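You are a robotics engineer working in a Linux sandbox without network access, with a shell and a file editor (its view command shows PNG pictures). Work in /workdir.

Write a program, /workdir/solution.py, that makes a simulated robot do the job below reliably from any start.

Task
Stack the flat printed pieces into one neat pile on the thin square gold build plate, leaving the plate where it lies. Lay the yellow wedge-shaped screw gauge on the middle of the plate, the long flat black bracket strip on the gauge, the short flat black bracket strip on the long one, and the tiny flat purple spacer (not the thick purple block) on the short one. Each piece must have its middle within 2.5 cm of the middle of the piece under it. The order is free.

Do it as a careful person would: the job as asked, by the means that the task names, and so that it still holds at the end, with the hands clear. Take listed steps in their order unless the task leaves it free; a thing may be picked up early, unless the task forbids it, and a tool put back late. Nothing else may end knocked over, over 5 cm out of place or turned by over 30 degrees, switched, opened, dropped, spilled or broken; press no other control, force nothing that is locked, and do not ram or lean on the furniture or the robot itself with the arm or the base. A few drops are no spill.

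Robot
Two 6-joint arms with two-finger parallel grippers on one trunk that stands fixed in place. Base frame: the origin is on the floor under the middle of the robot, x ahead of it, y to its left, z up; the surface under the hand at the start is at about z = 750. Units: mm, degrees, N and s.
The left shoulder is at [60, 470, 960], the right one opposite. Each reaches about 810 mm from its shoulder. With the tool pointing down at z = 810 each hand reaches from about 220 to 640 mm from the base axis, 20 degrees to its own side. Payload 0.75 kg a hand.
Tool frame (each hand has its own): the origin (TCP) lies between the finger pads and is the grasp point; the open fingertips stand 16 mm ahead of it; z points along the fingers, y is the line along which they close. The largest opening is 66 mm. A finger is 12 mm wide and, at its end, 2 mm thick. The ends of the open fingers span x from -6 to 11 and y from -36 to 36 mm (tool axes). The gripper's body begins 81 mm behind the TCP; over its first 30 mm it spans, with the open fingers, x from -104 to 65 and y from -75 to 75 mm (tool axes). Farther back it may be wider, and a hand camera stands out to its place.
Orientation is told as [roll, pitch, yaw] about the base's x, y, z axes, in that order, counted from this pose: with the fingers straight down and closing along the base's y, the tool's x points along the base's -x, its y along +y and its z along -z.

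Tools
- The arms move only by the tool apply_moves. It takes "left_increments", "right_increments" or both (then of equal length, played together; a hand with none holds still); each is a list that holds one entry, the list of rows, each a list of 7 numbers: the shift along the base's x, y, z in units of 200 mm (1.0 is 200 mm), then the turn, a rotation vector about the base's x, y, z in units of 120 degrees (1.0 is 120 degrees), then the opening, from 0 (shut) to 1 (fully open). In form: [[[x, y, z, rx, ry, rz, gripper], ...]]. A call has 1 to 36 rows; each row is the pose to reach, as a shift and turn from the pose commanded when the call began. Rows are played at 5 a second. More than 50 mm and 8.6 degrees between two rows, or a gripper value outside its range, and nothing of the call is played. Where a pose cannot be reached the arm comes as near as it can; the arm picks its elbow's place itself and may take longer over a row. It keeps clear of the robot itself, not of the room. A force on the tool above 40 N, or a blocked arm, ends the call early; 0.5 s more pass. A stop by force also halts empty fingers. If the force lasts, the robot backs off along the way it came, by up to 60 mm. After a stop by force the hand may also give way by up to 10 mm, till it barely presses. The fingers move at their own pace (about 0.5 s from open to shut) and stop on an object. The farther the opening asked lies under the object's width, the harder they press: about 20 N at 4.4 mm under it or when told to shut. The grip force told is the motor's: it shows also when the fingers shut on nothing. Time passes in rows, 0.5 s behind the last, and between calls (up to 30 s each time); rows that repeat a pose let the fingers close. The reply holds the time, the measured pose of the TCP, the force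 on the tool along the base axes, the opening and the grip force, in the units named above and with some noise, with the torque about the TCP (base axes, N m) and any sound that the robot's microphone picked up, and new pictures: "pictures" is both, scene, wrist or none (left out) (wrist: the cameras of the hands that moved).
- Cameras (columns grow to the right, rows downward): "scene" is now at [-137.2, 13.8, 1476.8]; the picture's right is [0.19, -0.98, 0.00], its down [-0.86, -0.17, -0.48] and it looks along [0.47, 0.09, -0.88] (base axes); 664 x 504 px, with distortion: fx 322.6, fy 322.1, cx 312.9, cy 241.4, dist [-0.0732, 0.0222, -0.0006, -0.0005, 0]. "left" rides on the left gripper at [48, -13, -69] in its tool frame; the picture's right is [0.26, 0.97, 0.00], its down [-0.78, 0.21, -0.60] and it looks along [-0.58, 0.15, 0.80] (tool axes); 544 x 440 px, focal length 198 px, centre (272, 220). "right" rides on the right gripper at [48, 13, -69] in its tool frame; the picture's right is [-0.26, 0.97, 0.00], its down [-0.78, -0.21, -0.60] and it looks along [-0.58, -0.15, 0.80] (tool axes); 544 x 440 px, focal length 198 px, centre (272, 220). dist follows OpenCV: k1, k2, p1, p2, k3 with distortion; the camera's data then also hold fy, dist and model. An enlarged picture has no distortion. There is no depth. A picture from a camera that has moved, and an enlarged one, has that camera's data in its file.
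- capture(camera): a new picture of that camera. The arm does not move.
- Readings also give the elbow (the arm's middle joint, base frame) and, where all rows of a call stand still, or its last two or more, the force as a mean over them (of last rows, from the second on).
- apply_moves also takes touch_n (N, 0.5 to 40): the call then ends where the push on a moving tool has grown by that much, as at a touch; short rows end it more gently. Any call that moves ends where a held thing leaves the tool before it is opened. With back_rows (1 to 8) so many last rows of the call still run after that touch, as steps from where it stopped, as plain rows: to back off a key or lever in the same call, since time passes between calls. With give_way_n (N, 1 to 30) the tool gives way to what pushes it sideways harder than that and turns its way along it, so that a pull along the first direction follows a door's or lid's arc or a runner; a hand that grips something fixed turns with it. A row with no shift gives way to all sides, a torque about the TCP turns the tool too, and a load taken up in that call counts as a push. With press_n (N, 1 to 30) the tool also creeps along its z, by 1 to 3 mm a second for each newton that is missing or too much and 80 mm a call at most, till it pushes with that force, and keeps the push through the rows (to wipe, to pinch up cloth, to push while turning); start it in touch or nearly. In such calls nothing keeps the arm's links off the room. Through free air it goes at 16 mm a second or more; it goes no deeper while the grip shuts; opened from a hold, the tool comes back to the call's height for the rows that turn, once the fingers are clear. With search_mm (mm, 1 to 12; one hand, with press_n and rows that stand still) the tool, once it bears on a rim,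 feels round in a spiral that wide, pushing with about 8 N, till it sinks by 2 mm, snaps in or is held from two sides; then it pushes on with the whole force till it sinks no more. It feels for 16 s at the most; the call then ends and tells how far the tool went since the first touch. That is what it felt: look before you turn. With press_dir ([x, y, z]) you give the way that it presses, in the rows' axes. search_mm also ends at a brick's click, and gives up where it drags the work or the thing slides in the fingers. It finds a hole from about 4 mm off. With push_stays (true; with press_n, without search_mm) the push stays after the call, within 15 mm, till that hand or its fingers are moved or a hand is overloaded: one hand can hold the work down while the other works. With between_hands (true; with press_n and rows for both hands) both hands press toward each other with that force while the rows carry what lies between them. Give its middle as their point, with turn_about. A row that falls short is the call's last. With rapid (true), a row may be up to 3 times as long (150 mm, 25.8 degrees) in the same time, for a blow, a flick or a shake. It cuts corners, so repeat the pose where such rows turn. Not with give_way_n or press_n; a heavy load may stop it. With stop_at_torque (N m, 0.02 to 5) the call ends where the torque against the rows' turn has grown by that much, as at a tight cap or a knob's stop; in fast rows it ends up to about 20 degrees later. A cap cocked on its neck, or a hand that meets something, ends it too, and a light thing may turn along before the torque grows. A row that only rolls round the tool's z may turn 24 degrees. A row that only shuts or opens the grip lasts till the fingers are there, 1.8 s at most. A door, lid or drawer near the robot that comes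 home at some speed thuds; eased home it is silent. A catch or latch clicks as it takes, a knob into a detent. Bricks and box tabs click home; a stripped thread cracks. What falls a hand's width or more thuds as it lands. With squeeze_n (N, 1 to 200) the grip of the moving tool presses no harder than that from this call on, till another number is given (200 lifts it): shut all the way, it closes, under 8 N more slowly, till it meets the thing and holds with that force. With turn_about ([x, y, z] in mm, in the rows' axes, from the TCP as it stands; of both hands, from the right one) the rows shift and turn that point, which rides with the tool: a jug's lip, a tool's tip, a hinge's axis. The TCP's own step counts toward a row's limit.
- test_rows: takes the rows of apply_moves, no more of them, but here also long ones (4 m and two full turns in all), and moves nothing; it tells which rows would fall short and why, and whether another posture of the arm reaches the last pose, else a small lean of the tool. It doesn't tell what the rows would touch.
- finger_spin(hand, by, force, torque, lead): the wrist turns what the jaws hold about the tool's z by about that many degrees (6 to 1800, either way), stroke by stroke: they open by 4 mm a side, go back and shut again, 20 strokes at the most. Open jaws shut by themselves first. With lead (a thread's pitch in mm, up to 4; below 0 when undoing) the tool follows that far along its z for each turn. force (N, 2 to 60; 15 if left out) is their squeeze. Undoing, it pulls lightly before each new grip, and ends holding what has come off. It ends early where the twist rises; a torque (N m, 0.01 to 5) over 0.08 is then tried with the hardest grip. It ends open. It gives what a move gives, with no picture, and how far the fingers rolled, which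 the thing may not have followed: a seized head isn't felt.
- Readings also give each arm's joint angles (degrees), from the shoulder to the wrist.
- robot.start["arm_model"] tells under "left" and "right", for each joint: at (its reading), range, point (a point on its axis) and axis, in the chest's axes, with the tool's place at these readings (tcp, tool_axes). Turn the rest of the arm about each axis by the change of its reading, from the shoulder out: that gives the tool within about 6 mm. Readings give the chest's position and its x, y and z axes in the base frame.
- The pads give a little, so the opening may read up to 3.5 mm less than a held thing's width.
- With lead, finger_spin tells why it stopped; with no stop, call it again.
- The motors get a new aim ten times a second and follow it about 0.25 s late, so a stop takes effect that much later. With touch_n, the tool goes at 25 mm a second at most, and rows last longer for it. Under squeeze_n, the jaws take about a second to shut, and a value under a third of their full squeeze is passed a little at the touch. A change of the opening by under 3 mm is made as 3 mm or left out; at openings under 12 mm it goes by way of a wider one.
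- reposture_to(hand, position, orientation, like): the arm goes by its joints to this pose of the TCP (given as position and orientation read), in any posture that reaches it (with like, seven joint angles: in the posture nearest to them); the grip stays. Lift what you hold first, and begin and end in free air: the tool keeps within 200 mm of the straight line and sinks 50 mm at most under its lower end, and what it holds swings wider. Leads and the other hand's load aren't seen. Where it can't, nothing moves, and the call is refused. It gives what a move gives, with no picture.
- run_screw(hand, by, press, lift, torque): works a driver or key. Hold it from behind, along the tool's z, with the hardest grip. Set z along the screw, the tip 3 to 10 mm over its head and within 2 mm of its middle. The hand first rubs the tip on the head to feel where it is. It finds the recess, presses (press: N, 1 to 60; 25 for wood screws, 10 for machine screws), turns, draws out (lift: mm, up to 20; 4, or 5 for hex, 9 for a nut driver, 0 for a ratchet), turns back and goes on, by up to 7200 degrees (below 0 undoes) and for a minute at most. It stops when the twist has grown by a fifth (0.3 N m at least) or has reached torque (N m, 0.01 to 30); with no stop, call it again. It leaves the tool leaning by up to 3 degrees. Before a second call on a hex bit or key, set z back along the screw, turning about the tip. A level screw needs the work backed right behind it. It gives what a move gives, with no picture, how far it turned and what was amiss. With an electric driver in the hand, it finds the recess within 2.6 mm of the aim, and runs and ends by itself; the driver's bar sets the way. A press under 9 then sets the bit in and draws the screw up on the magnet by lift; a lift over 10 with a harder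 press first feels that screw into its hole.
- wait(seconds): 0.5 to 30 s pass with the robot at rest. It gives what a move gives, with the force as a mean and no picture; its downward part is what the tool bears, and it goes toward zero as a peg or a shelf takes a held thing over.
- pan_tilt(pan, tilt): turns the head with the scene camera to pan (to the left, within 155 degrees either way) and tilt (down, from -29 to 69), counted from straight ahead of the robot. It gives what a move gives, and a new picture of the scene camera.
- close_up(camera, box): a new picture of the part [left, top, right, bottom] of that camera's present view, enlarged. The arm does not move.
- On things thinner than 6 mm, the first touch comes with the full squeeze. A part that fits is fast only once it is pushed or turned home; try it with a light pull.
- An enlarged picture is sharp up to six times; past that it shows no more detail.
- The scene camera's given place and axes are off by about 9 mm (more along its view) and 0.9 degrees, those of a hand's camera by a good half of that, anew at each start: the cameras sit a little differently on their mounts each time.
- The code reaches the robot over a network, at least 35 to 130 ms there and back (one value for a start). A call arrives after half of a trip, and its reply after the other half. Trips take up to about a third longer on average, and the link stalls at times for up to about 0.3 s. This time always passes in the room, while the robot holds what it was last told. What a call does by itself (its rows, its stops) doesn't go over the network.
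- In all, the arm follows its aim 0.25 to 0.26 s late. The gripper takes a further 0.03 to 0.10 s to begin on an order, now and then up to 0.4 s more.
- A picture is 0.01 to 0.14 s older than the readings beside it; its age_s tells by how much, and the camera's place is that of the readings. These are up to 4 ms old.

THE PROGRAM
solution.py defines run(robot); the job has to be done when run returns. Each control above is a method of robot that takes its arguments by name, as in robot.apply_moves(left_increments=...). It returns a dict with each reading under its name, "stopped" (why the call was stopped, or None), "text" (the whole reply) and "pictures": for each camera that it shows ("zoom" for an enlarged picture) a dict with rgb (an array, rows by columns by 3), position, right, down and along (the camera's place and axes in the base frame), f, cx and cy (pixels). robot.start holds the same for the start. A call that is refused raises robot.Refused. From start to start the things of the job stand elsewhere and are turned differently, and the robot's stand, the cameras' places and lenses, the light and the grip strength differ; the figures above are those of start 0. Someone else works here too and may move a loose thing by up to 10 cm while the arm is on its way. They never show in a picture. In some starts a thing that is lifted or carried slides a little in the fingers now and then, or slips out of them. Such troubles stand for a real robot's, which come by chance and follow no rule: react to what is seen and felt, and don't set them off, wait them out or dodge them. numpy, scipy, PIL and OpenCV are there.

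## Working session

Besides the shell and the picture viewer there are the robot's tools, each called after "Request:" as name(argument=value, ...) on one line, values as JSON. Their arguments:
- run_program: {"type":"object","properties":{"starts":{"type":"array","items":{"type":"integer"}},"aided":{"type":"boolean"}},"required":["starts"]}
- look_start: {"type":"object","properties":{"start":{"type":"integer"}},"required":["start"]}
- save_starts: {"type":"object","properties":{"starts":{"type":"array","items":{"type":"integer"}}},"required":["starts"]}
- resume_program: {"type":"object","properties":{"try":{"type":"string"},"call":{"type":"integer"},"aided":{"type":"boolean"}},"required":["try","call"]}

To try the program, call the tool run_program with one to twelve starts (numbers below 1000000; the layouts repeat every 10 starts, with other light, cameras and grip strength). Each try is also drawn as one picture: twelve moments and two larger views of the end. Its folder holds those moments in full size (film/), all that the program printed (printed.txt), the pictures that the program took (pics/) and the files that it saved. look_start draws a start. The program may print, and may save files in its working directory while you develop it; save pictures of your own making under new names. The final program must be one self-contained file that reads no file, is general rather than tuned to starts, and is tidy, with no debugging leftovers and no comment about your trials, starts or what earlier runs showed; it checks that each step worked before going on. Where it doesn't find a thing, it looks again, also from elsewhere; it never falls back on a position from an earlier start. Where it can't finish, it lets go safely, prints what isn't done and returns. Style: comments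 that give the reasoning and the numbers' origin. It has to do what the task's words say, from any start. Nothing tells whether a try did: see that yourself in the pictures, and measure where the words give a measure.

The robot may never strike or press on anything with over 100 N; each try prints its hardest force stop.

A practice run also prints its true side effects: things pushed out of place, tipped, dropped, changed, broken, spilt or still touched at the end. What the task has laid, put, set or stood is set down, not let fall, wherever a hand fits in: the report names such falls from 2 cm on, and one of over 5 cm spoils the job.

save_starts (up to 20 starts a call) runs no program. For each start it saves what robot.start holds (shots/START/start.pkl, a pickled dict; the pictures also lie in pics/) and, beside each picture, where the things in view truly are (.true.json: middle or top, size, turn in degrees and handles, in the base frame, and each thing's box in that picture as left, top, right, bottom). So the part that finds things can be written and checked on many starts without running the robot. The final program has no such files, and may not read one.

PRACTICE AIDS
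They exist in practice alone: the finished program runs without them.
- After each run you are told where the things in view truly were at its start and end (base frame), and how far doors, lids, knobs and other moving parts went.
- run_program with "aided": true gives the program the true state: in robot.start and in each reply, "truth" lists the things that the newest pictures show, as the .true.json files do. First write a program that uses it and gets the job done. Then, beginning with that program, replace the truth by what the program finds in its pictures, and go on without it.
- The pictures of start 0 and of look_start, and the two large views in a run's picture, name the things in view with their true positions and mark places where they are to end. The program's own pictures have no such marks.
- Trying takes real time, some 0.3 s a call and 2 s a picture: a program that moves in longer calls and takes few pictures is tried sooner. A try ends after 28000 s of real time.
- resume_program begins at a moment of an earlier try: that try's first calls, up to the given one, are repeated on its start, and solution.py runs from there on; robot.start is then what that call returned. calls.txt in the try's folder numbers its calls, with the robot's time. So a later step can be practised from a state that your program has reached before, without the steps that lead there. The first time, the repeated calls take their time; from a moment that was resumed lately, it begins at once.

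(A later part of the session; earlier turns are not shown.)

```bash
cd /workdir; cat dev/p3_arm.py dev/p4_calib.py
```

```text
# ---------------------------------------------------------------------------
# An arm.  Its poses are those of the point between the fingertips, as they
# truly are once the joints' offsets have been found.
# ---------------------------------------------------------------------------

TIPS = np.array([2.5, 0.0, 16.0])    # middle of the fingers' end edges, tool frame
TIP_HALF_WIDTH = 5.0                 # a finger's end edge is 10 mm long
FULL_OPENING = 66.0
TURNING_JOINTS = [0, 1, 3, 4, 5, 6]  # the third of the seven readings is no joint

# Of 606 mm from shoulder to wrist.  With the elbow any straighter, its friction
# alone reads as nearly the 40 N at which the arm is stopped.
WRIST_REACH = 575.0

# The angle by which friction lets each joint trail its command, as the joint
# readings show it.  Taken on the low side, so that leading a joint does not overshoot.
SLACK = np.array([0.12, 1.05, 0.22, 0.02, 0.15, 0.12])


class Trouble(Exception):
    """A step did not work out; the job takes a new look and goes on from there."""


def tool_axes(yaw, lean=0.0):
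    """Fingers closing on the level, across `yaw`, and pointing `lean` ahead of down."""
    return turn(yaw * UP) @ turn([0, -lean, 0]) @ FINGERS_DOWN


def hand_spot(tips, axes):
    return Spot(tips[0], tips[1], bearing(axes[:, 1]) - 90)


def finger_edges(opening):
    """Three edges of each finger that the hand camera sees against the bench.

    Tool frame, measured over the plate: the outer ridge, the end and the far
    rim of the pad, directed so that the finger lies to their right.
    """
    half = opening / 2
    lines = np.array([[(10.4, half + 7.9, 2), (7.6, half + 2.1, 15.5)],
                      [(6.5, half, 16), (-1.3, half, 16)],
                      [(-2.7, half + 0.1, 15), (-7.0, half + 1.3, 2)]])
    return along_lines([*lines[:, ::-1], *(lines * (1, -1, 1))], 1.2)


def finger_bodies(opening):
    """Corners of each finger and of its holder in the tool frame, about 1 mm oversize."""
    finger = [(8.5, -0.7, 17), (8.5, 3, 17), (-3.5, -0.7, 17), (-3.5, 3, 17),
              (22, 5, -50), (22, 32, -50), (-26, 5, -50), (-26, 32, -50)]
    holder = list(itertools.product((-22, 22), (12, 70), (-30, -60)))
    return [(np.array(body) + (0, opening / 2, 0)) * (1, side, 1)
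            for body in (finger, holder) for side in (1, -1)]


class Arm:
    def __init__(self, robot, side):
        self.robot, self.side = robot, side
        self.outward = 1 if side == "left" else -1
        model = robot.start["arm_model"][side]
        chest = np.array(robot.start["chest position"])
        self.model_angles, self.limits, self.pivots, self.hinges = (
            np.array(model[key], float)[TURNING_JOINTS] for key in ("at", "range", "point", "axis"))
        self.pivots += chest
        self.hinges /= np.linalg.norm(self.hinges, axis=1, keepdims=True)
        self.model_tcp = chest + model["tcp"]
        self.model_axes = Rotation.from_matrix(np.array(model["tool_axes"]).T).as_matrix()
        self.shoulder = self.pivots[1]
        self.wrist_to_tcp = np.linalg.norm(self.model_tcp - self.pivots[4])
        self.offsets = np.zeros(6)       # true minus read joint angles
        self.mount = np.zeros(6)         # the camera's shift and turn from its told pose
        self.take_reply(robot.start)
        self.command = self.read_pose()
        self.lead = np.zeros(6)          # where each joint's command stands within its slack
        self.grip = FULL_OPENING
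        self.parked = False
        self.camera = Shot(self, robot.start["pictures"][side])      # for aiming close-ups

    # -- kinematics

    def forward(self, angles):
        """TCP, tool axes and the 6 x 6 rates of both by the joints."""
        rotation, shift = np.eye(3), np.zeros(3)
        pivots, hinges = [], []
        turns = turn(self.hinges * (angles - self.model_angles)[:, None])
        for pivot, hinge, joint_turn in zip(self.pivots, self.hinges, turns):
            pivots.append(rotation @ pivot + shift)
            hinges.append(rotation @ hinge)
            shift = shift + rotation @ (pivot - joint_turn @ pivot)
            rotation = rotation @ joint_turn
        tcp = rotation @ self.model_tcp + shift
        rates = np.vstack([np.radians(np.cross(hinges, tcp - np.array(pivots))).T, np.array(hinges).T])
        return tcp, rotation @ self.model_axes, rates

    def inverse(self, tcp, axes, angles):
        """The joint angles for a pose, found from nearby ones."""
        for _ in range(40):
            at_tcp, at_axes, rates = self.forward(angles)
            miss = np.concatenate([tcp - at_tcp, turn_between(at_axes, axes)])
            if np.abs(miss).max() < 0.005:
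                return angles
            step = np.linalg.solve(rates.T @ rates + 1e-4 * np.eye(6), rates.T @ miss)
            angles = angles + step / max(1.0, np.abs(step).max() / 10)
        raise Trouble(f"the {self.side} arm cannot reach {np.round(tcp)}")

    def overreach(self, tips, axes):
        """By how much the wrist would be too far from the shoulder."""
        wrist = tips - axes @ (TIPS + self.wrist_to_tcp * UP)
        return np.linalg.norm(wrist - self.shoulder) - WRIST_REACH

    def within_reach(self, tips, axes):
        """These tips, drawn toward the shoulder as far as they must be."""
        inward = at_height(-heading(self.direction_to(tips)), 0)
        while self.overreach(tips, axes) > 0 and inward @ (self.shoulder - tips) > 100:
            tips = tips + 3 * inward
        return tips

    def direction_to(self, point):
        return bearing(np.asarray(point[:2]) - self.shoulder[:2])

    def twist(self, spot):
        """How far the last joint is turned, from the arm's own line, when the hand is at a spot."""
        return wrap(spot.yaw - self.direction_to(spot))

    # -- readings

    def reading(self, name):
        return self.reply[f"{self.side}_{name}"]

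    def read_pose(self):
        axes = Rotation.from_euler("xyz", self.reading("orientation"), degrees=True).as_matrix()
        return np.array(self.reading("position")), axes @ FINGERS_DOWN

    def take_reply(self, reply):
        """The pose is told more finely than the joints, so these are taken from it."""
        self.reply = reply
        self.angles = self.inverse(*self.read_pose(),
                                   np.array(self.reading("joint angles"))[TURNING_JOINTS])

    def pose(self):
        """True place of the fingertips and true tool axes."""
        tcp, axes, _ = self.forward(self.angles + self.offsets)
        return tcp + axes @ TIPS, axes

    # -- pictures

    def shoot(self, around=None):
        """A Shot of the hand camera, enlarged onto the points `around` if given."""
        if around is None:
            return Shot(self, self.robot.capture(camera=self.side)["pictures"][self.side])
        box = self.camera.placed(self.angles + self.offsets, self.mount).box_around(around)
        return Shot(self, self.robot.close_up(camera=self.side, box=box)["pictures"]["zoom"])

    def shoot_fingers(self):
        """A Shot enlarged onto the fingertips, with 30 mm to spare for the mount's error."""
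        tips, axes = self.pose()
        return self.shoot([tips + axes @ (x, y, 0) for x, y in rectangle(50, 90)])

    # -- moving

    def command_outright(self, tcp, axes):
        """Rows count from the commanded pose, which no reading tells.  This sets it, in free air."""
        orientation = Rotation.from_matrix(axes @ FINGERS_DOWN).as_euler("xyz", degrees=True)
        self.take_reply(self.robot.reposture_to(hand=self.side, position=tcp.tolist(),
                                                orientation=orientation.tolist(),
                                                like=list(self.reading("joint angles"))))
        self.command = tcp, axes

    def play(self, commands):
        """Send TCP poses as rows, in as many calls as they need."""
        self.parked = False
        for first in range(0, len(commands), 36):
            batch = commands[first:first + 36]
            tcp, axes = self.command
            rows = [[*((to_tcp - tcp) / 200), *(turn_between(axes, to_axes) / 120),
                     self.grip / FULL_OPENING] for to_tcp, to_axes in batch]
            self.take_reply(self.robot.apply_moves(**{f"{self.side}_increments": [rows]}))
            self.command = batch[-1]
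            tcp, axes = self.read_pose()
            if self.reply["stopped"]:
                self.command = tcp, axes
                raise Trouble(f"the {self.side} arm was stopped: {self.reply['stopped']}")
            # Sag and friction account for up to 40 mm and 4 degrees.
            if (np.linalg.norm(tcp - self.command[0]) > 70
                    or np.linalg.norm(turn_between(axes, self.command[1])) > 12):
                self.command_outright(tcp + 15 * UP, axes)
                raise Trouble(f"the {self.side} arm falls short of its aim")

    def move(self, tips, axes=None, stride=25.0):
        """Take the fingertips along a straight line, `stride` mm a row.

        The line starts where the hand truly is, and each joint is led by as
        much as it trails, so a second call makes up what the first one missed.
        """
        start, start_axes = self.pose()
        axes = start_axes if axes is None else axes
        # The last joint cannot turn all the way round, so the swing may have to go the long way.
        swing = (self.twist(hand_spot(tips, axes)) - self.twist(hand_spot(start, start_axes))
                 + wrap(self.direction_to(tips) - self.direction_to(start))) * UP
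        tilt = turn_between(start_axes, turn(-swing) @ axes)
        count = int(max(np.linalg.norm(tips - start) / stride, np.linalg.norm([swing, tilt]) / 5)) + 1
        angles = first_angles = self.angles
        lead = self.lead
        sag = self.inverse(*self.command, angles) - lead - angles
        commands = []
        for share in np.arange(1, count + 1) / count:
            row_axes = turn(share * swing) @ turn(share * tilt) @ start_axes
            row_tcp = start + share * (tips - start) - row_axes @ TIPS
            change = self.inverse(row_tcp, row_axes, angles + self.offsets) - self.offsets - angles
            angles = angles + change
            # A joint that turns back is led across its slack within a few times
            # its own travel: at once on a long move, warily on a small correction.
            lead = np.clip(lead + 2 * change, -SLACK, SLACK)
            commands.append(self.forward(angles + sag + lead)[:2])
        if np.any((angles < self.limits[:, 0]) | (angles > self.limits[:, 1])):
            raise Trouble(f"a joint of the {self.side} arm would be at its end")
        self.play(commands + commands[-1:])
        trace('   J', self.side[0], count, 'want', np.round(angles - first_angles, 2), 'got', np.round(self.angles - first_angles, 2), 'trail', np.round(self.angles - (angles + sag + lead), 2))
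        # A joint that has just turned is at the end of its slack.
        turned = self.angles - first_angles
        self.lead = np.clip(lead + angles - self.angles, -SLACK, SLACK)
        at_end = (np.abs(turned) > 0.2) & (turned * change > 0)
        self.lead[at_end] = (np.sign(turned) * SLACK)[at_end]

    def rise_to(self, z):
        tips, _ = self.pose()
        if tips[2] < z - 5:
            self.move(at_height(tips[:2], z))

        """Open or shut on the spot; four rows let the fingers get there."""
        self.grip = float(np.clip(opening, 0, FULL_OPENING))
        self.play([self.command] * 4)

    def come_close(self, tips, axes):
        """Lower the fingertips to about 4 mm over `tips`, and within 3 mm of it sideways.

        Each step makes up the last one's sideways miss.  That is not done any
        lower, where it could drag something: the hand goes up again instead.
        """
        for _ in range(4):
            for height in (14, 10, 7, 5.5, 4.5, 3.5):
                miss = self.pose()[0] - tips
                if miss[2] > height + 2.5 or miss[2] > 3 and np.linalg.norm(miss[:2]) > 1.2:
                    self.move(tips + min(height, miss[2] - 0.5) * UP, axes, stride=5)
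                    trace('down', np.round(self.pose()[0] - tips, 1), self.reading('ft_force'))
                    # On the way down, friction alone reads as up to 9 N.
                    if self.reading("ft_force")[2] > 15:
                        raise Trouble(f"the {self.side} hand meets something over its aim")
            if np.linalg.norm((self.pose()[0] - tips)[:2]) < 3:
                return
            trace('retry descent')
            self.move(self.pose()[0] + 14 * UP, stride=5)
        raise Trouble(f"the {self.side} hand does not come to rest over its aim")

    def touch_down(self, tips, axes):
        """Lower the fingertips onto what is expected at `tips`, and press lightly.

        The hand is in touch when it stops sinking and the force has grown over
        the friction's share, or, as a stretched arm gives by 1 mm for each
        newton, when it stays 4 mm behind.
        """
        self.come_close(tips, axes)
        # A correction may have turned the shoulder back, which would seem like a touch.
        angles = self.inverse(*self.command, self.angles)
        angles[1] += SLACK[1] - self.lead[1]
        self.lead[1] = SLACK[1]
        free_command = self.forward(angles)[:2]
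        self.play([free_command] * 2)
        behind, friction = 0.0, max(self.reading("ft_force")[2], 4.0)
        trace('ready', np.round(self.pose()[0] - tips, 1), self.reading('ft_force'))
        while self.pose()[0][2] > tips[2] - 10:
            z = self.pose()[0][2]
            self.play([(self.command[0] - 1.2 * UP, self.command[1])] * 2)
            sunk, force = z - self.pose()[0][2], self.reading("ft_force")[2]
            trace('touch', self.side, np.round(self.pose()[0] - tips, 1), round(sunk, 2), self.reading('ft_force'), np.round(turn_between(axes, self.pose()[1]), 1))
            if sunk > 0.4:
                behind, friction, free_command = 0.0, min(force, friction + 0.5), self.command
                continue
            behind += 1.2 - sunk
            if behind > 4 or force > friction + 3:
                # Back to the last command that still sank: fingers that shut under a push jolt.
                return self.play([free_command] * 2)
        raise Trouble(f"the {self.side} hand felt nothing under it")

    def lift_off(self):
        """After touch_down, come just clear, so that the fingers drag nothing.

        Friction keeps up the push till the shoulder has crossed its slack, so
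        that joint alone is drawn back, in steps of 1 to 2 mm, till the hand rises.
        """
        z = self.pose()[0][2]
        angles = self.inverse(*self.command, self.angles)
        angles[1] -= 1.6 * SLACK[1]
        for _ in range(12):
            angles[1] -= 0.2
            self.play([self.forward(angles)[:2]])
            trace('liftoff', round(self.pose()[0][2] - z, 2))
            if self.pose()[0][2] > z + 0.4:
                break
        self.lead[1] = -SLACK[1]

    def park(self):
        """High up at the arm's own side, out of the scene camera's view of the bench."""
        if self.parked:
            return
        tcp = np.array([300.0, 400.0 * self.outward, BENCH_Z + 250])
        self.rise_to(BENCH_Z + 90)
        self.move(tcp + FINGERS_DOWN @ TIPS, FINGERS_DOWN)
        self.command_outright(tcp, FINGERS_DOWN)
        self.parked = True


class Shot:
    """A hand camera's picture, with the joint angles and the opening at that moment."""

    def __init__(self, arm, data):
        self.arm, self.data = arm, data
        self.angles, self.opening = arm.angles, arm.reading("gripper_width")
        told = Picture(data)
        tcp, axes, _ = arm.forward(self.angles)
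        self.camera_place, self.camera_axes = (told.place - tcp) @ axes, axes.T @ told.axes

    def in_tool_frame(self, mount):
        return Picture(self.data, self.camera_place + mount[:3], turn(mount[3:]) @ self.camera_axes)

    def placed(self, angles, mount):
        """The picture in the base frame, for these true joint angles and this camera mount."""
        tcp, axes, _ = self.arm.forward(angles)
        local = self.in_tool_frame(mount)
        return Picture(self.data, tcp + axes @ local.place, axes @ local.axes)

    def picture(self):
        """The picture as well placed as is known by now, with the fingers masked."""
        picture = self.placed(self.angles + self.arm.offsets, self.arm.mount)
        picture.hidden = self.in_tool_frame(self.arm.mount).without(finger_bodies(self.opening)).hidden
        return picture
# ---------------------------------------------------------------------------
# Calibration.  The hands lie several degrees from where they are read, which
# is too much for pinching a strip 2 mm thick.  Fixed offsets of the joints
# account for nearly all of it; they and the cameras' true mounts are found
# from views of the plate, whose size is known, and of the fingers against it.
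# ---------------------------------------------------------------------------

# How far each unknown is expected to be off (after the task's figures).
PLATE_SPREAD = [60, 60, 20, 2]                   # x, y, yaw, bench height
OFFSET_SPREAD = [0.7, 0.5, 0.5, 2.0, 1.5, 3.0]   # shoulder to wrist
MOUNT_SPREAD = [5, 4, 6, 0.4, 0.4, 0.4]          # shift, turn
SCENE_SPREAD = [6, 6, 20, 0.8, 0.8, 0.8]         # in the camera's own axes


def gold_image(picture, blur):
    return cv2.GaussianBlur(goldness(picture.rgb), (0, 0), blur)


def scene_picture(data, mount):
    told = Picture(data)
    return Picture(data, told.place + told.axes @ mount[:3], told.axes @ turn(mount[3:]))


def finger_edge_set(shot, part):
    """The fingers' edges in a close-up; `part` of the unknowns is the camera's mount."""
    points, directions = finger_edges(shot.opening)

    def where(unknowns):
        picture = shot.in_tool_frame(unknowns[part])
        return picture.project(points), picture.project(points + directions)

    picture = Picture(shot.data)
    return Edges(picture, gold_image(picture, 1.5), where, 2.0)


def plate_edge_set(picture, placed, reach):
    """The plate's rim in a picture; `placed` gives its camera for the unknowns."""
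    def where(unknowns):
        spot, z, camera = Spot(*unknowns[:3]), unknowns[3] + PLATE.thickness, placed(unknowns)
        return [camera.project(at_height(to_bench(spot, points), z))
                for points in (PLATE.rim, PLATE.rim + PLATE.rim_directions)]

    return Edges(picture, gold_image(picture, 0.8), where, reach)


def find_mount(finger_shots):
    """The camera's mount from close-ups of the fingers over the plate.

    It may be off by more than a finger's width, so all shifts are tried first
    for the one with gold outside the fingers' edges and dark inside.
    """
    edge_sets = [finger_edge_set(shot, slice(0, 6)) for shot in finger_shots]
    shifts = np.array(list(itertools.product(np.arange(-16, 16.1, 1.0), repeat=3)))
    contrast = 0
    for shot, edges in zip(finger_shots, edge_sets):
        normals = edge_normals(*edges.where(np.zeros(6)))[::2]
        points = finger_edges(shot.opening)[0][::2]
        pixels = shot.in_tool_frame(np.zeros(6)).project(points - shifts[:, None])
        outer, inner = (ndimage.map_coordinates(edges.image, (pixels + aside * normals).T[::-1],
                                                order=0, mode="nearest") for aside in (-6, 6))
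        contrast = contrast + np.clip(outer - inner, -40, 40).sum(axis=0)
    start = np.concatenate([shifts[contrast.argmax()], np.zeros(3)])
    mount, tally = fit_edges(edge_sets, start, np.zeros(6), np.array(MOUNT_SPREAD), (8, 6, 4, 3, 3))
    trace('mount', np.round(mount, 1), tally.T.tolist())
    if tally[:, 1].sum() < 0.6 * len(edge_sets) * len(finger_edges(0)[0]):
        raise Trouble("the fingers were not made out against the plate")
    return mount


def calibrate(arms, plate_shots, finger_shots, scene_views, plate):
    """Fit everything at once.  Sets the arms' offsets and mounts, and returns
    the plate's spot, the bench's height and the scene camera's mount."""
    spread = np.concatenate([PLATE_SPREAD, SCENE_SPREAD] + [OFFSET_SPREAD + MOUNT_SPREAD] * len(arms))
    start = np.zeros(len(spread))
    edge_sets = [plate_edge_set(Picture(data), lambda values, data=data: scene_picture(data, values[4:10]), 2.5)
                 for data in scene_views]
    parts = {arm: (slice(10 + 12 * index, 16 + 12 * index), slice(16 + 12 * index, 22 + 12 * index))
             for index, arm in enumerate(arms)}
    for arm, (offsets, mount) in parts.items():
        start[mount] = arm.mount
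        edge_sets += [finger_edge_set(shot, mount) for shot in finger_shots[arm]]
        edge_sets += [plate_edge_set(shot.picture(), lambda values, shot=shot, offsets=offsets, mount=mount:
                                     shot.placed(shot.angles + values[offsets], values[mount]), 1.0)
                      for shot in plate_shots[arm]]
    # The plate is so nearly square that the first guess may be a quarter turn out.
    for quarter in (0, 90, -90, 180):
        expected = np.zeros(len(spread))
        expected[:4] = start[:4] = plate.x, plate.y, plate.yaw + quarter, BENCH_Z
        found, tally = fit_edges(edge_sets, start, expected, spread, (36, 28, 20, 14, 9, 6, 4, 3, 3, 3))
        trace('calib', quarter, np.round(found[:10], 1), tally.T.tolist())
        if tally[:, 1].sum() > 0.7 * tally[:, 0].sum():
            for arm, (offsets, mount) in parts.items():
                arm.offsets, arm.mount = found[offsets], found[mount]
                trace('  ', arm.side, np.round(arm.offsets, 2), np.round(arm.mount, 1))
            return Spot(*found[:3]), found[3], found[4:10]
    raise Trouble("the views of the plate do not agree")
```

```bash
cd /workdir; cat dev/p5_job.py
```

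```text
# ---------------------------------------------------------------------------
# The job.
# ---------------------------------------------------------------------------

# Heights of the fingertips over what they are going for.
LOOK_HEIGHT = 75.0       # the hand camera takes in all that is within 10 cm
HOVER_HEIGHT = 22.0      # over a complete pile (15 mm), with room for the arm's sag
CARRY_HEIGHT = 28.0      # over the bench; low, so that what slips does not fall far

# The part of the bench within the arms' reach, and six enlargements that cover it.
BENCH_MIDDLE, BENCH_REACH = np.array([400.0, 0.0]), np.array([220.0, 440.0])
TILES = list(itertools.product((290, 480), (280, 0, -280)))
TILE = rectangle(230, 310)

LEANS = range(0, 31, 3)  # leaning the fingers ahead gains about 4 mm of reach a degree
MARGIN = 6.0             # how far beside a piece each finger comes down: twice the hand's miss
ROUNDS = 20              # each mishap takes one

# How a piece is to be moved: `yaws` are the hand's where it takes the piece and
# where it sets it down, and `aside` is the spot for it if that is not on the pile.
Grip = namedtuple("Grip", "thing arm hold lean yaws aside")


def combine(spot, inner):
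    """The spot on the bench of something that lies at `inner` in the axes of `spot`."""
    return Spot(*to_bench(spot, middle(inner)), wrap(spot.yaw + inner.yaw))


def relative(spot, other):
    """Where `other` lies in the axes of `spot`."""
    return Spot(*to_own(spot, middle(other)), wrap(other.yaw - spot.yaw))


def distance(spot, other):
    return np.linalg.norm(middle(spot) - middle(other))


def support_of(thing):
    return PILE[PILE.index(thing) - 1]


def body_of(thing, spot, base_z):
    """The corners of a piece, a millimetre oversize."""
    outline = to_bench(spot, thing.outline + np.sign(thing.outline))
    return np.concatenate([at_height(outline, z) for z in (base_z, base_z + thing.thickness)])


def least_lean(arm, hands, z):
    """The least lean with which an arm reaches all these spots, or infinity."""
    return next((lean for lean in LEANS if all(
        arm.overreach(at_height(middle(hand), z), tool_axes(hand.yaw, lean)) < 0 for hand in hands)), np.inf)


class Job:
    def __init__(self, robot):
        self.robot = robot
        self.arms = [Arm(robot, "left"), Arm(robot, "right")]
        self.bench_z = BENCH_Z
        self.scene_mount = np.zeros(6)
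        self.calibrated = False
        self.spots = {}          # where things were last seen
        self.order = list(PILE)  # as they may lie on each other: what was carried last is on top
        self.grip = None         # the grip last planned
        self.taken_at = None     # the pose in which it shut, till it lets go
        self.failed = []         # the grips that each round ended with
        self.missed = {}         # where a hand camera has looked for things in vain

    # -- what lies where

    def outline(self, thing):
        return to_bench(self.spots[thing], thing.outline)

    def tops(self, things):
        """Outline and height of each of these things, given from the bottom up."""
        tops = []
        for thing in filter(self.spots.get, things):
            z = self.height_at(middle(self.spots[thing]), tops)
            tops.append((self.outline(thing), z + thing.thickness))
        return tops

    def height_at(self, point, tops):
        return max([self.bench_z] + [z for outline, z in tops if gap_to(outline, point) < 0])

    def base_z(self, thing, spot=None):
        """The height of what a thing lies on, or would lie on at another spot."""
        below = self.order[:self.order.index(thing)]
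        return self.height_at(middle(spot or self.spots[thing]), self.tops(below))

    def ground(self, thing, spot, points):
        """The heights of all but this thing, at points that are given in the axes of a spot."""
        tops = self.tops([other for other in self.order if other is not thing])
        return np.array([self.height_at(point, tops) for point in to_bench(spot, points)])

    def above(self, thing):
        """The known pieces that would be on top if they overlapped this thing."""
        return list(filter(self.spots.get, self.order[self.order.index(thing) + 1:]))

    def uncovered(self, thing, pictures):
        """The pictures less all that may be hidden of this thing by other pieces."""
        bodies = [body_of(other, self.spots[other], self.base_z(other)) for other in self.above(thing)]
        return [picture.without(bodies) for picture in pictures]

    def is_laid(self, thing):
        """Whether a piece lies along its support, safe from tipping and well within the task's 25 mm.

        The gauge's middle is open to 9 mm of doubt, which leaves 16.  A piece is
        held to less while nothing lies on it, so that it is not in doubt later.
        """
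        support = support_of(thing)
        if thing not in self.spots or support not in self.spots or thing not in self.above(support):
            return False
        covered = any(overlap(self.outline(thing), self.outline(other)) for other in self.above(thing))
        off_middle, askew, inside = (16, 40, 0) if covered else (13, 30, 2)
        place = relative(self.spots[support], self.spots[thing])
        return (np.linalg.norm(middle(place)) < off_middle and gap_to(support.outline, middle(place)) < -inside
                and (support is PLATE or abs(wrap(place.yaw - support.line, 180)) < askew))

    def still_to_lay(self):
        return list(itertools.dropwhile(self.is_laid, PILE[1:]))

    def in_the_way(self, thing):
        """The loose pieces that lie on this one, where it is to go, or on one of those; from the top down."""
        goal, found = to_bench(self.goal(thing), thing.outline), []
        for other in filter(self.spots.get, sorted(self.still_to_lay(), key=self.order.index)):
            areas = [self.outline(lower) for lower in found]
            if other is not thing:
                areas += [goal, self.outline(thing)] if other in self.above(thing) else [goal]
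            if any(overlap(self.outline(other), area) for area in areas):
                found.append(other)
        return found[::-1]

    # -- looking

    def clear_away(self, but=None):
        for arm in self.arms:
            if arm is not but:
                arm.park()

    def scene_views(self):
        """Enlargements of the whole bench, with the hands out of the way."""
        self.clear_away()
        whole = scene_picture(self.robot.pan_tilt(pan=0, tilt=56)["pictures"]["scene"], self.scene_mount)
        boxes = [whole.box_around(at_height(TILE + tile, self.bench_z)) for tile in TILES]
        return [self.robot.close_up(camera="scene", box=box)["pictures"]["zoom"] for box in boxes]

    def view_plate(self, arm, plate):
        """Shots of the plate in four postures, between which every joint turns, and of the fingers."""
        yaw = arm.direction_to(middle(plate))

        def go(back, height, twist=0):
            axes = tool_axes(yaw + twist * arm.outward)
            tips = at_height(middle(plate) - back * heading(yaw), BENCH_Z + height)
            arm.move(arm.within_reach(tips, axes), axes)

        arm.set_grip(40)
        go(0, 165)
        plate_shots = [arm.shoot()]
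        # The scene camera's guess may be 4 cm out; the fingers must come over the plate.
        # The camera is still degrees off, so the plate matches only about half as well as later.
        plate = best_of(PLATE.sightings([plate_shots[0].picture()], middle(plate), 150, BENCH_Z), 0.25)
        if not plate:
            raise Trouble(f"the {arm.side} hand does not see the plate")
        go(35, 55)
        plate_shots.append(arm.shoot())
        finger_shots = [arm.shoot_fingers()]
        arm.set_grip(20)
        finger_shots.append(arm.shoot_fingers())
        arm.set_grip(FULL_OPENING)
        arm.mount = find_mount(finger_shots)
        for posture in ((0, 110, -50), (170, 130, 90)):
            go(*posture)
            plate_shots.append(arm.shoot())
        arm.park()
        return plate, plate_shots, finger_shots

    def calibrate(self, scene_views):
        pictures = [Picture(data) for data in scene_views]
        plate = (best_of(PLATE.sightings(pictures, BENCH_MIDDLE, BENCH_REACH, BENCH_Z), PLATE.sure)
                 or Spot(*BENCH_MIDDLE, 0))
        plate_shots, finger_shots = {}, {}
        for arm in self.arms:
            plate, plate_shots[arm], finger_shots[arm] = self.view_plate(arm, plate)
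        plate, self.bench_z, self.scene_mount = calibrate(self.arms, plate_shots, finger_shots,
                                                          scene_views, plate)
        self.spots = {PLATE: plate}
        self.calibrated = True

    def find_again(self, thing, pictures, reach, yaw_reach=25.0, needed=0.6):
        """Look for a thing near where it was, and note where it is."""
        before = self.spots[thing]
        spot = best_of(thing.sightings(self.uncovered(thing, pictures), middle(before), reach,
                                       self.base_z(thing), before.yaw, yaw_reach, needed), thing.sure)
        trace('again', thing.name, reach, np.round(before, 1), round(self.base_z(thing), 1), '->', spot and np.round(spot, 1))
        self.spots[thing] = spot or before
        return bool(spot)

    def find_anywhere(self, thing, pictures, centre=BENCH_MIDDLE, reach=BENCH_REACH):
        """Search coarsely, then judge each likely spot finely, at the height that the thing would have there.

        Each end of the long bracket is a near twin of the short one, holes and
        all.  So every part must be in view, and those ends are left out if known.
        """
        pictures, sightings = self.uncovered(thing, pictures), []
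        for spot, _ in thing.sightings(pictures, centre, reach, self.bench_z):
            sightings += thing.sightings(pictures, middle(spot), 10, self.base_z(thing, spot), spot.yaw, 6)
        if thing is SHORT and LONG in self.spots:
            twins = [combine(self.spots[LONG], Spot(x, 0, 0)) for x in (-33, 33)]
            sightings = [sighting for sighting in sightings
                         if min(distance(sighting.spot, twin) for twin in twins) > 4]
        spot = best_of(sightings, max(thing.sure, SURE_ANYWHERE))
        trace('anywhere', thing.name, spot and np.round(spot, 1))
        if spot:
            self.spots[thing] = spot
        return bool(spot)

    def search_by_hand(self, thing):
        """Look over the bench with the hand cameras, which see what the scene camera cannot."""
        for columns, arm in itertools.product(((70,), (220, 370)), self.arms):
            self.clear_away(but=arm)
            arm.grip = FULL_OPENING
            for y, x in itertools.product(columns, (280, 450)):
                point, axes = np.array([x, y * arm.outward]), tool_axes(0)
                arm.move(arm.within_reach(at_height(point + (40, 0), self.bench_z + 140), axes), axes)
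                picture = arm.shoot(at_height(point + rectangle(280, 280), self.bench_z)).picture()
                if self.find_anywhere(thing, [picture], point, 100):
                    return True
        return False

    def survey(self):
        """Find the things with the hands clear, from the top down, so that what covers each is known."""
        views = self.scene_views()
        if not self.calibrated:
            self.calibrate(views)
        pictures = [scene_picture(data, self.scene_mount) for data in views]
        unmoved = []
        for thing in reversed(self.order):
            before = self.spots.get(thing)
            if before and self.find_again(thing, pictures, 12):
                if distance(before, self.spots[thing]) < 5:
                    unmoved.append(thing)
            elif not self.find_anywhere(thing, pictures):
                if before and any(gap_to(self.outline(thing), middle(self.spots[other])) < 0 for other in unmoved):
                    # Too little of it shows, but it has not left from under a piece that has not moved.
                    unmoved.append(thing)
                elif not self.search_by_hand(thing):
                    self.spots.pop(thing, None)
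        # Any other piece may yet turn up under one that is to be moved.
        for thing in (PLATE, self.order[-1], *self.still_to_lay()[:1]):
            if thing not in self.spots:
                raise Trouble(f"the {thing.name} is not to be seen")

    def look_at(self, arm, thing, reach):
        """Find a thing in an enlarged picture of the hand camera."""
        square = rectangle(2, 2) * (thing.radius + reach) + middle(self.spots[thing])
        return self.find_again(thing, [arm.shoot(at_height(square, self.base_z(thing))).picture()], reach)

    def doubt(self, thing):
        """A hand camera misses a thing, so the scene camera is to look for it.  If that has
        been done, and it was found in the same place, the hand is merely dazzled and may go on."""
        if thing not in self.missed or distance(self.missed[thing], self.spots[thing]) > 5:
            self.missed[thing] = self.spots[thing]
            raise Trouble(f"the {thing.name} is not seen where it was")

    # -- planning

    def goal(self, thing):
        """Each piece is laid along the one under it.  The gauge sets that line: square
        to the plate, unless both arms reach the middle better at another angle."""
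        support = support_of(thing)
        x, y, yaw = self.spots[support]
        if support is not PLATE:
            return Spot(x, y, yaw + support.line)

        def cost(angle):
            line = Spot(x, y, wrap(yaw + angle, 180))
            return (max(least_lean(arm, [line], self.bench_z) for arm in self.arms)
                    + abs(wrap(angle, 90)) / 15 + abs(line.yaw) / 100)

        return Spot(x, y, wrap(yaw + min(range(0, 180, 10), key=cost), 180) - thing.line)

    def holds(self, thing):
        """A piece's holds, with a cost added where the ground is uneven for the fingers."""
        spot = self.spots[thing]
        under, centre = (self.ground(thing, spot, points) for points in
                         (cells_within(thing.outline, 2), rectangle(4, 4)))
        # Unless its middle rests on the highest thing under it, it slopes down to the lowest.
        underside = centre.min() if centre.min() > under.max() - 1.5 else under.min()
        for spot_on_it, width, cost in thing.holds:
            hand, opening = combine(spot, spot_on_it), width + 2 * MARGIN
            landing = self.ground(thing, hand, [(0, opening / 2 + 1), (0, -opening / 2 - 1)]).max()
            # Anything higher than the piece's underside keeps the fingers off it, and anything
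            # higher than they land is taken with it.  The plate's edge of 1 mm can be borne.
            for miss in (0, 3):
                swept = rectangle(2 * (TIP_HALF_WIDTH + miss), (opening if width else FULL_OPENING) + 4 + 2 * miss)
                step = max(0, self.ground(thing, hand, cells_within(swept, 1.5)).max() - min(underside, landing))
                cost += 15 * step / thing.thickness + 3 * AWKWARD * (step > 1.5)
            if opening <= FULL_OPENING:
                yield Hold(spot_on_it, width, cost)

    def free_spots(self, thing, to_lay):
        """Spots on the plate with room for the fingers all round, clear of where `to_lay` is to go."""
        taken = [self.outline(other) for other in PILE[1:] if other is not thing and other in self.spots]
        taken.append(to_bench(self.goal(to_lay), to_lay.outline))
        room = thing.outline + 2.5 * MARGIN * np.sign(thing.outline)
        # This ring lies halfway between the gauge's side and the plate's rim.
        ring = [combine(self.spots[PLATE], Spot(*(62 * heading(angle)), angle + 90)) for angle in range(0, 360, 20)]
        return [spot for spot in ring + [spot._replace(yaw=self.spots[thing].yaw) for spot in ring]
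                if not any(overlap(to_bench(spot, room), outline) for outline in taken)]

    def grips(self, thing, hold, goal, aside):
        """The ways in which an arm can bring a piece to a goal by this hold, each with its cost.

        The lean is the same at both ends, so that the piece stays level.
        """
        for arm, flip, goal_flip in itertools.product(self.arms, (0, 180), (0, 180)):
            hand = hold.spot._replace(yaw=hold.spot.yaw + flip)
            ends = [combine(self.spots[thing], hand), combine(goal._replace(yaw=goal.yaw + goal_flip), hand)]
            twists, yaws = np.array([(arm.twist(end), end.yaw) for end in ends]).T
            # The last joint turns 175 degrees either way.
            lean = least_lean(arm, ends, self.bench_z) if np.abs(twists).max() < 160 else np.inf
            # The fingertips must come down on what the piece is to lie on.
            if np.isinf(lean) or not aside and gap_to(self.outline(support_of(thing)), middle(ends[1])) > 0:
                continue
            cost = (hold.cost + lean + (np.abs(twists).sum() + np.ptp(twists)) / 40 - arm.outward * ends[0].y / 50
                    + abs(twists[0] - arm.twist(hand_spot(*arm.pose()))) / 200)
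            # Fingers that lean toward the wedge's wide end ride up over its sides.
            if thing is GAUGE and not flip:
                cost += 4 * max(0, lean - 3)
            # What fails again and again is tried the other way round, with other views and shadows.
            cost += 1.5 * sum((np.abs(wrap(yaws - grip.yaws)) < 45).sum()
                              for grip in self.failed if (grip.thing, grip.arm) == (thing, arm))
            yield cost, Grip(thing, arm, hold._replace(spot=hand), lean, yaws, goal if aside else None)

    def plan_grip(self, thing, to_lay):
        """The best way to move a piece: onto the pile if it is the one to lay, else aside.

        The one to lay goes aside, too, if no good hold takes it straight to the
        pile.  That costs more each time, so that it does not go on for ever.
        """
        holds = sorted(self.holds(thing), key=lambda hold: hold.cost)
        options = [option for hold in holds if thing is to_lay and hold.width
                   for option in self.grips(thing, hold, self.goal(thing), aside=False)]
        detour = 1.5 * AWKWARD * (1 + sum(grip.thing is thing and bool(grip.aside) for grip in self.failed))
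        for hold in holds[:5]:
            for spot in self.free_spots(thing, to_lay) if hold.width else [self.spots[thing]]:
                options += [(cost + detour, grip) for cost, grip in self.grips(thing, hold, spot, aside=True)]
        if not options:
            raise Trouble(f"neither arm reaches both the {thing.name} and a place for it")
        return min(options, key=lambda option: option[0])[1]

    # -- handling

    def hand_pose(self, grip, spot, z):
        """Fingertips and tool axes that hold a piece at this spot, with its underside at z."""
        hand = combine(spot, grip.hold.spot)
        # A leaning finger's end edge touches with its rear corner.
        lift = TIP_HALF_WIDTH * np.sin(np.radians(grip.lean))
        return at_height(middle(hand), z + lift), tool_axes(hand.yaw, grip.lean)

    def as_brought(self, grip, goal):
        """A piece's goal, turned end for end if that is how the hand brings it."""
        return min((goal, combine(goal, Spot(0, 0, 180))),
                   key=lambda spot: abs(wrap(spot.yaw + grip.hold.spot.yaw - grip.yaws[1])))

    def approach(self, thing, to_lay):
        """Come down over a piece in stages, looking at each, as it may be moved meanwhile."""
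        height, missed_from_near = LOOK_HEIGHT, False
        for _ in range(8):
            grip = self.grip = self.plan_grip(thing, to_lay)
            arm, before = grip.arm, self.spots[thing]
            trace('grip', thing.name, arm.side, np.round(grip.hold.spot, 1), np.round([*grip.hold[1:], grip.lean, *grip.yaws], 1), grip.aside and np.round(grip.aside))
            self.clear_away(but=arm)
            tips, axes = self.hand_pose(grip, before, self.base_z(thing) + height)
            arm.rise_to(tips[2])
            arm.grip = FULL_OPENING if height == LOOK_HEIGHT else grip.hold.width + 2 * MARGIN
            if height == LOOK_HEIGHT:
                arm.move(arm.within_reach(tips, axes), axes)
                if not self.look_at(arm, thing, 25):
                    self.doubt(thing)
            else:
                arm.move(tips, axes, stride=15)
                if not self.look_at(arm, thing, 12) and not missed_from_near:
                    # The fingers may hide it.  If it still shows from higher up, that will do.
                    height, missed_from_near = LOOK_HEIGHT, True
                    continue
            shift, twist = distance(before, self.spots[thing]), abs(wrap(before.yaw - self.spots[thing].yaw))
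            if height == HOVER_HEIGHT and shift < 4 and twist < 8:
                return grip
            height = HOVER_HEIGHT if shift < 25 else LOOK_HEIGHT
        raise Trouble(f"the {thing.name} does not stay in one place")

    def nudge(self, grip):
        """Push a piece that offers no hold along its length, by opening the fingers at its end."""
        arm, thing = grip.arm, grip.thing
        arm.set_grip(0)
        arm.touch_down(*self.hand_pose(grip, self.spots[thing], self.base_z(thing)))
        arm.set_grip(FULL_OPENING)
        arm.lift_off()
        arm.move(arm.pose()[0] + 15 * UP, stride=5)
        way = FULL_OPENING / 2 - 10
        self.spots[thing] = combine(self.spots[thing], Spot(-np.sign(grip.hold.spot.x) * way, 0, 0))

    def take(self, grip):
        thing = grip.thing
        arm, base_z = grip.arm, self.base_z(thing)
        pose = self.hand_pose(grip, self.spots[thing], base_z)
        arm.touch_down(*pose)
        self.taken_at = pose
        trace('eased back', np.round(arm.pose()[0] - pose[0], 1), arm.reading('ft_force'))
        arm.set_grip(0)
        trace('shut', arm.reading('gripper_width'), arm.reading('grasp_force'), np.round(arm.pose()[0] - pose[0], 1))
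        arm.lift_off()
        # The pads give by up to 3.5 mm.
        if not -4.5 < arm.reading("gripper_width") - grip.hold.width < 3:
            self.open_and_rise(arm)
            raise Trouble(f"the fingers did not close on the {thing.name}")
        del self.spots[thing]
        self.order.sort(key=lambda other: other is thing)
        arm.move(at_height(pose[0][:2], max(self.bench_z + CARRY_HEIGHT, base_z + 15)), stride=8)
        self.check_hold(grip)

    def is_holding(self, grip):
        return grip.hold.width / 2 < grip.arm.reading("gripper_width")

    def check_hold(self, grip):
        trace('hold', grip.arm.reading('gripper_width'), np.round(grip.arm.pose()[0], 1))
        if not self.is_holding(grip):
            raise Trouble(f"the {grip.thing.name} has slipped out")

    def look_before_laying(self, grip):
        """Hold the piece beside the pile and make sure that this is still in its place."""
        thing, arm, support = grip.thing, grip.arm, support_of(grip.thing)
        tips, axes = self.hand_pose(grip, self.as_brought(grip, self.goal(thing)), self.bench_z + CARRY_HEIGHT)
        side = axes[:, 1] * np.sign(axes[:, 1] @ (arm.shoulder - tips))
        arm.move(arm.within_reach(tips + 32 * side - 10 * axes[:, 0] * (1, 1, 0), axes), axes)
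        self.check_hold(grip)
        square = rectangle(2, 2) * (support.radius + 10) + middle(self.spots[support])
        held_at = combine(hand_spot(*arm.pose()), relative(grip.hold.spot, Spot(0, 0, 0)))
        carried = body_of(thing, held_at, arm.pose()[0][2] - 1)
        picture = arm.shoot(at_height(square, self.bench_z)).picture().without([carried])
        # From so low down a finger hides half of the pile.  That will do to confirm it, and
        # to aim at a narrow bracket; the plate and the gauge were measured better before.
        before = self.spots[support]
        if not self.find_again(support, [picture], 8, yaw_reach=6, needed=0.3):
            self.doubt(support)
        if not isinstance(support, Bracket):
            self.spots[support] = before

    def open_and_rise(self, arm):
        """Empty fingers stay shut: they may rest on a piece, and would flip it as they open."""
        opening = arm.reading("gripper_width")
        if opening > 3:
            arm.set_grip(opening + 12)
        self.taken_at = None
        trace('opened', np.round(arm.pose()[0], 1))
        arm.move(arm.pose()[0] + 15 * UP, stride=5)

    def set_down(self, arm, tips, axes):
        """Lower a piece till it lies, let go of it there and draw the fingers up."""
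        arm.move(at_height(tips[:2], max(arm.pose()[0][2], tips[2] + 14)), axes)
        arm.touch_down(tips, axes)
        arm.lift_off()
        trace('eased', np.round(arm.pose()[0] - tips, 1), arm.reading('gripper_width'))
        self.open_and_rise(arm)

    def put(self, grip, goal):
        """Set a carried piece down at its goal and see where it has come to lie."""
        thing, arm, goal = grip.thing, grip.arm, self.as_brought(grip, goal)
        tips, axes = self.hand_pose(grip, goal, self.base_z(thing, goal))
        self.set_down(arm, tips, axes)
        self.spots[thing] = goal
        arm.grip = FULL_OPENING
        arm.move(arm.within_reach(tips + 45 * UP, axes), axes)
        if not self.look_at(arm, thing, 15):
            raise Trouble(f"the {thing.name} is not seen where it was set down")

    def lay(self, thing):
        """Add a piece to the pile.  What a mishap has left in its way is set aside first."""
        grip = self.approach([*self.in_the_way(thing), thing][0], thing)
        if not grip.hold.width:
            self.nudge(grip)
            raise Trouble(f"the {grip.thing.name} had to be nudged")
        self.take(grip)
        if grip.aside:
            self.put(grip, grip.aside)
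            raise Trouble(f"the {grip.thing.name} had to be set aside")
        self.look_before_laying(grip)
        self.put(grip, self.goal(thing))
        if not self.is_laid(thing):
            raise Trouble(f"the {thing.name} does not lie in the middle of the {support_of(thing).name}")

    def let_go(self):
        """After a mishap: put what is still held back where it came from, and lift the fingers clear."""
        if self.grip:
            self.failed.append(self.grip)
        if self.taken_at and self.is_holding(self.grip):
            self.set_down(self.grip.arm, *self.taken_at)
        self.grip = self.taken_at = None
        for arm in self.arms:
            if arm.grip == 0:
                # The opening does not tell empty fingers from a strip caught by its faces.
                arm.rise_to(self.bench_z + 15)
                arm.set_grip(20)
            arm.rise_to(self.bench_z + LOOK_HEIGHT)


def run(robot):
    job = Job(robot)
    # The last round only lets go and looks.
    for rounds_left in range(ROUNDS, -1, -1):
        try:
            job.let_go()
            job.survey()
            if not job.still_to_lay():
                print("The pile is complete.")
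                return
            if rounds_left:
                for thing in itertools.takewhile(job.spots.get, job.still_to_lay()):
                    job.lay(thing)
        except (Trouble, robot.Refused) as trouble:
            print(f"Taking a new look: {trouble}.")
    print("Not done. Still to be laid:", ", ".join(thing.name for thing in job.still_to_lay()))
```

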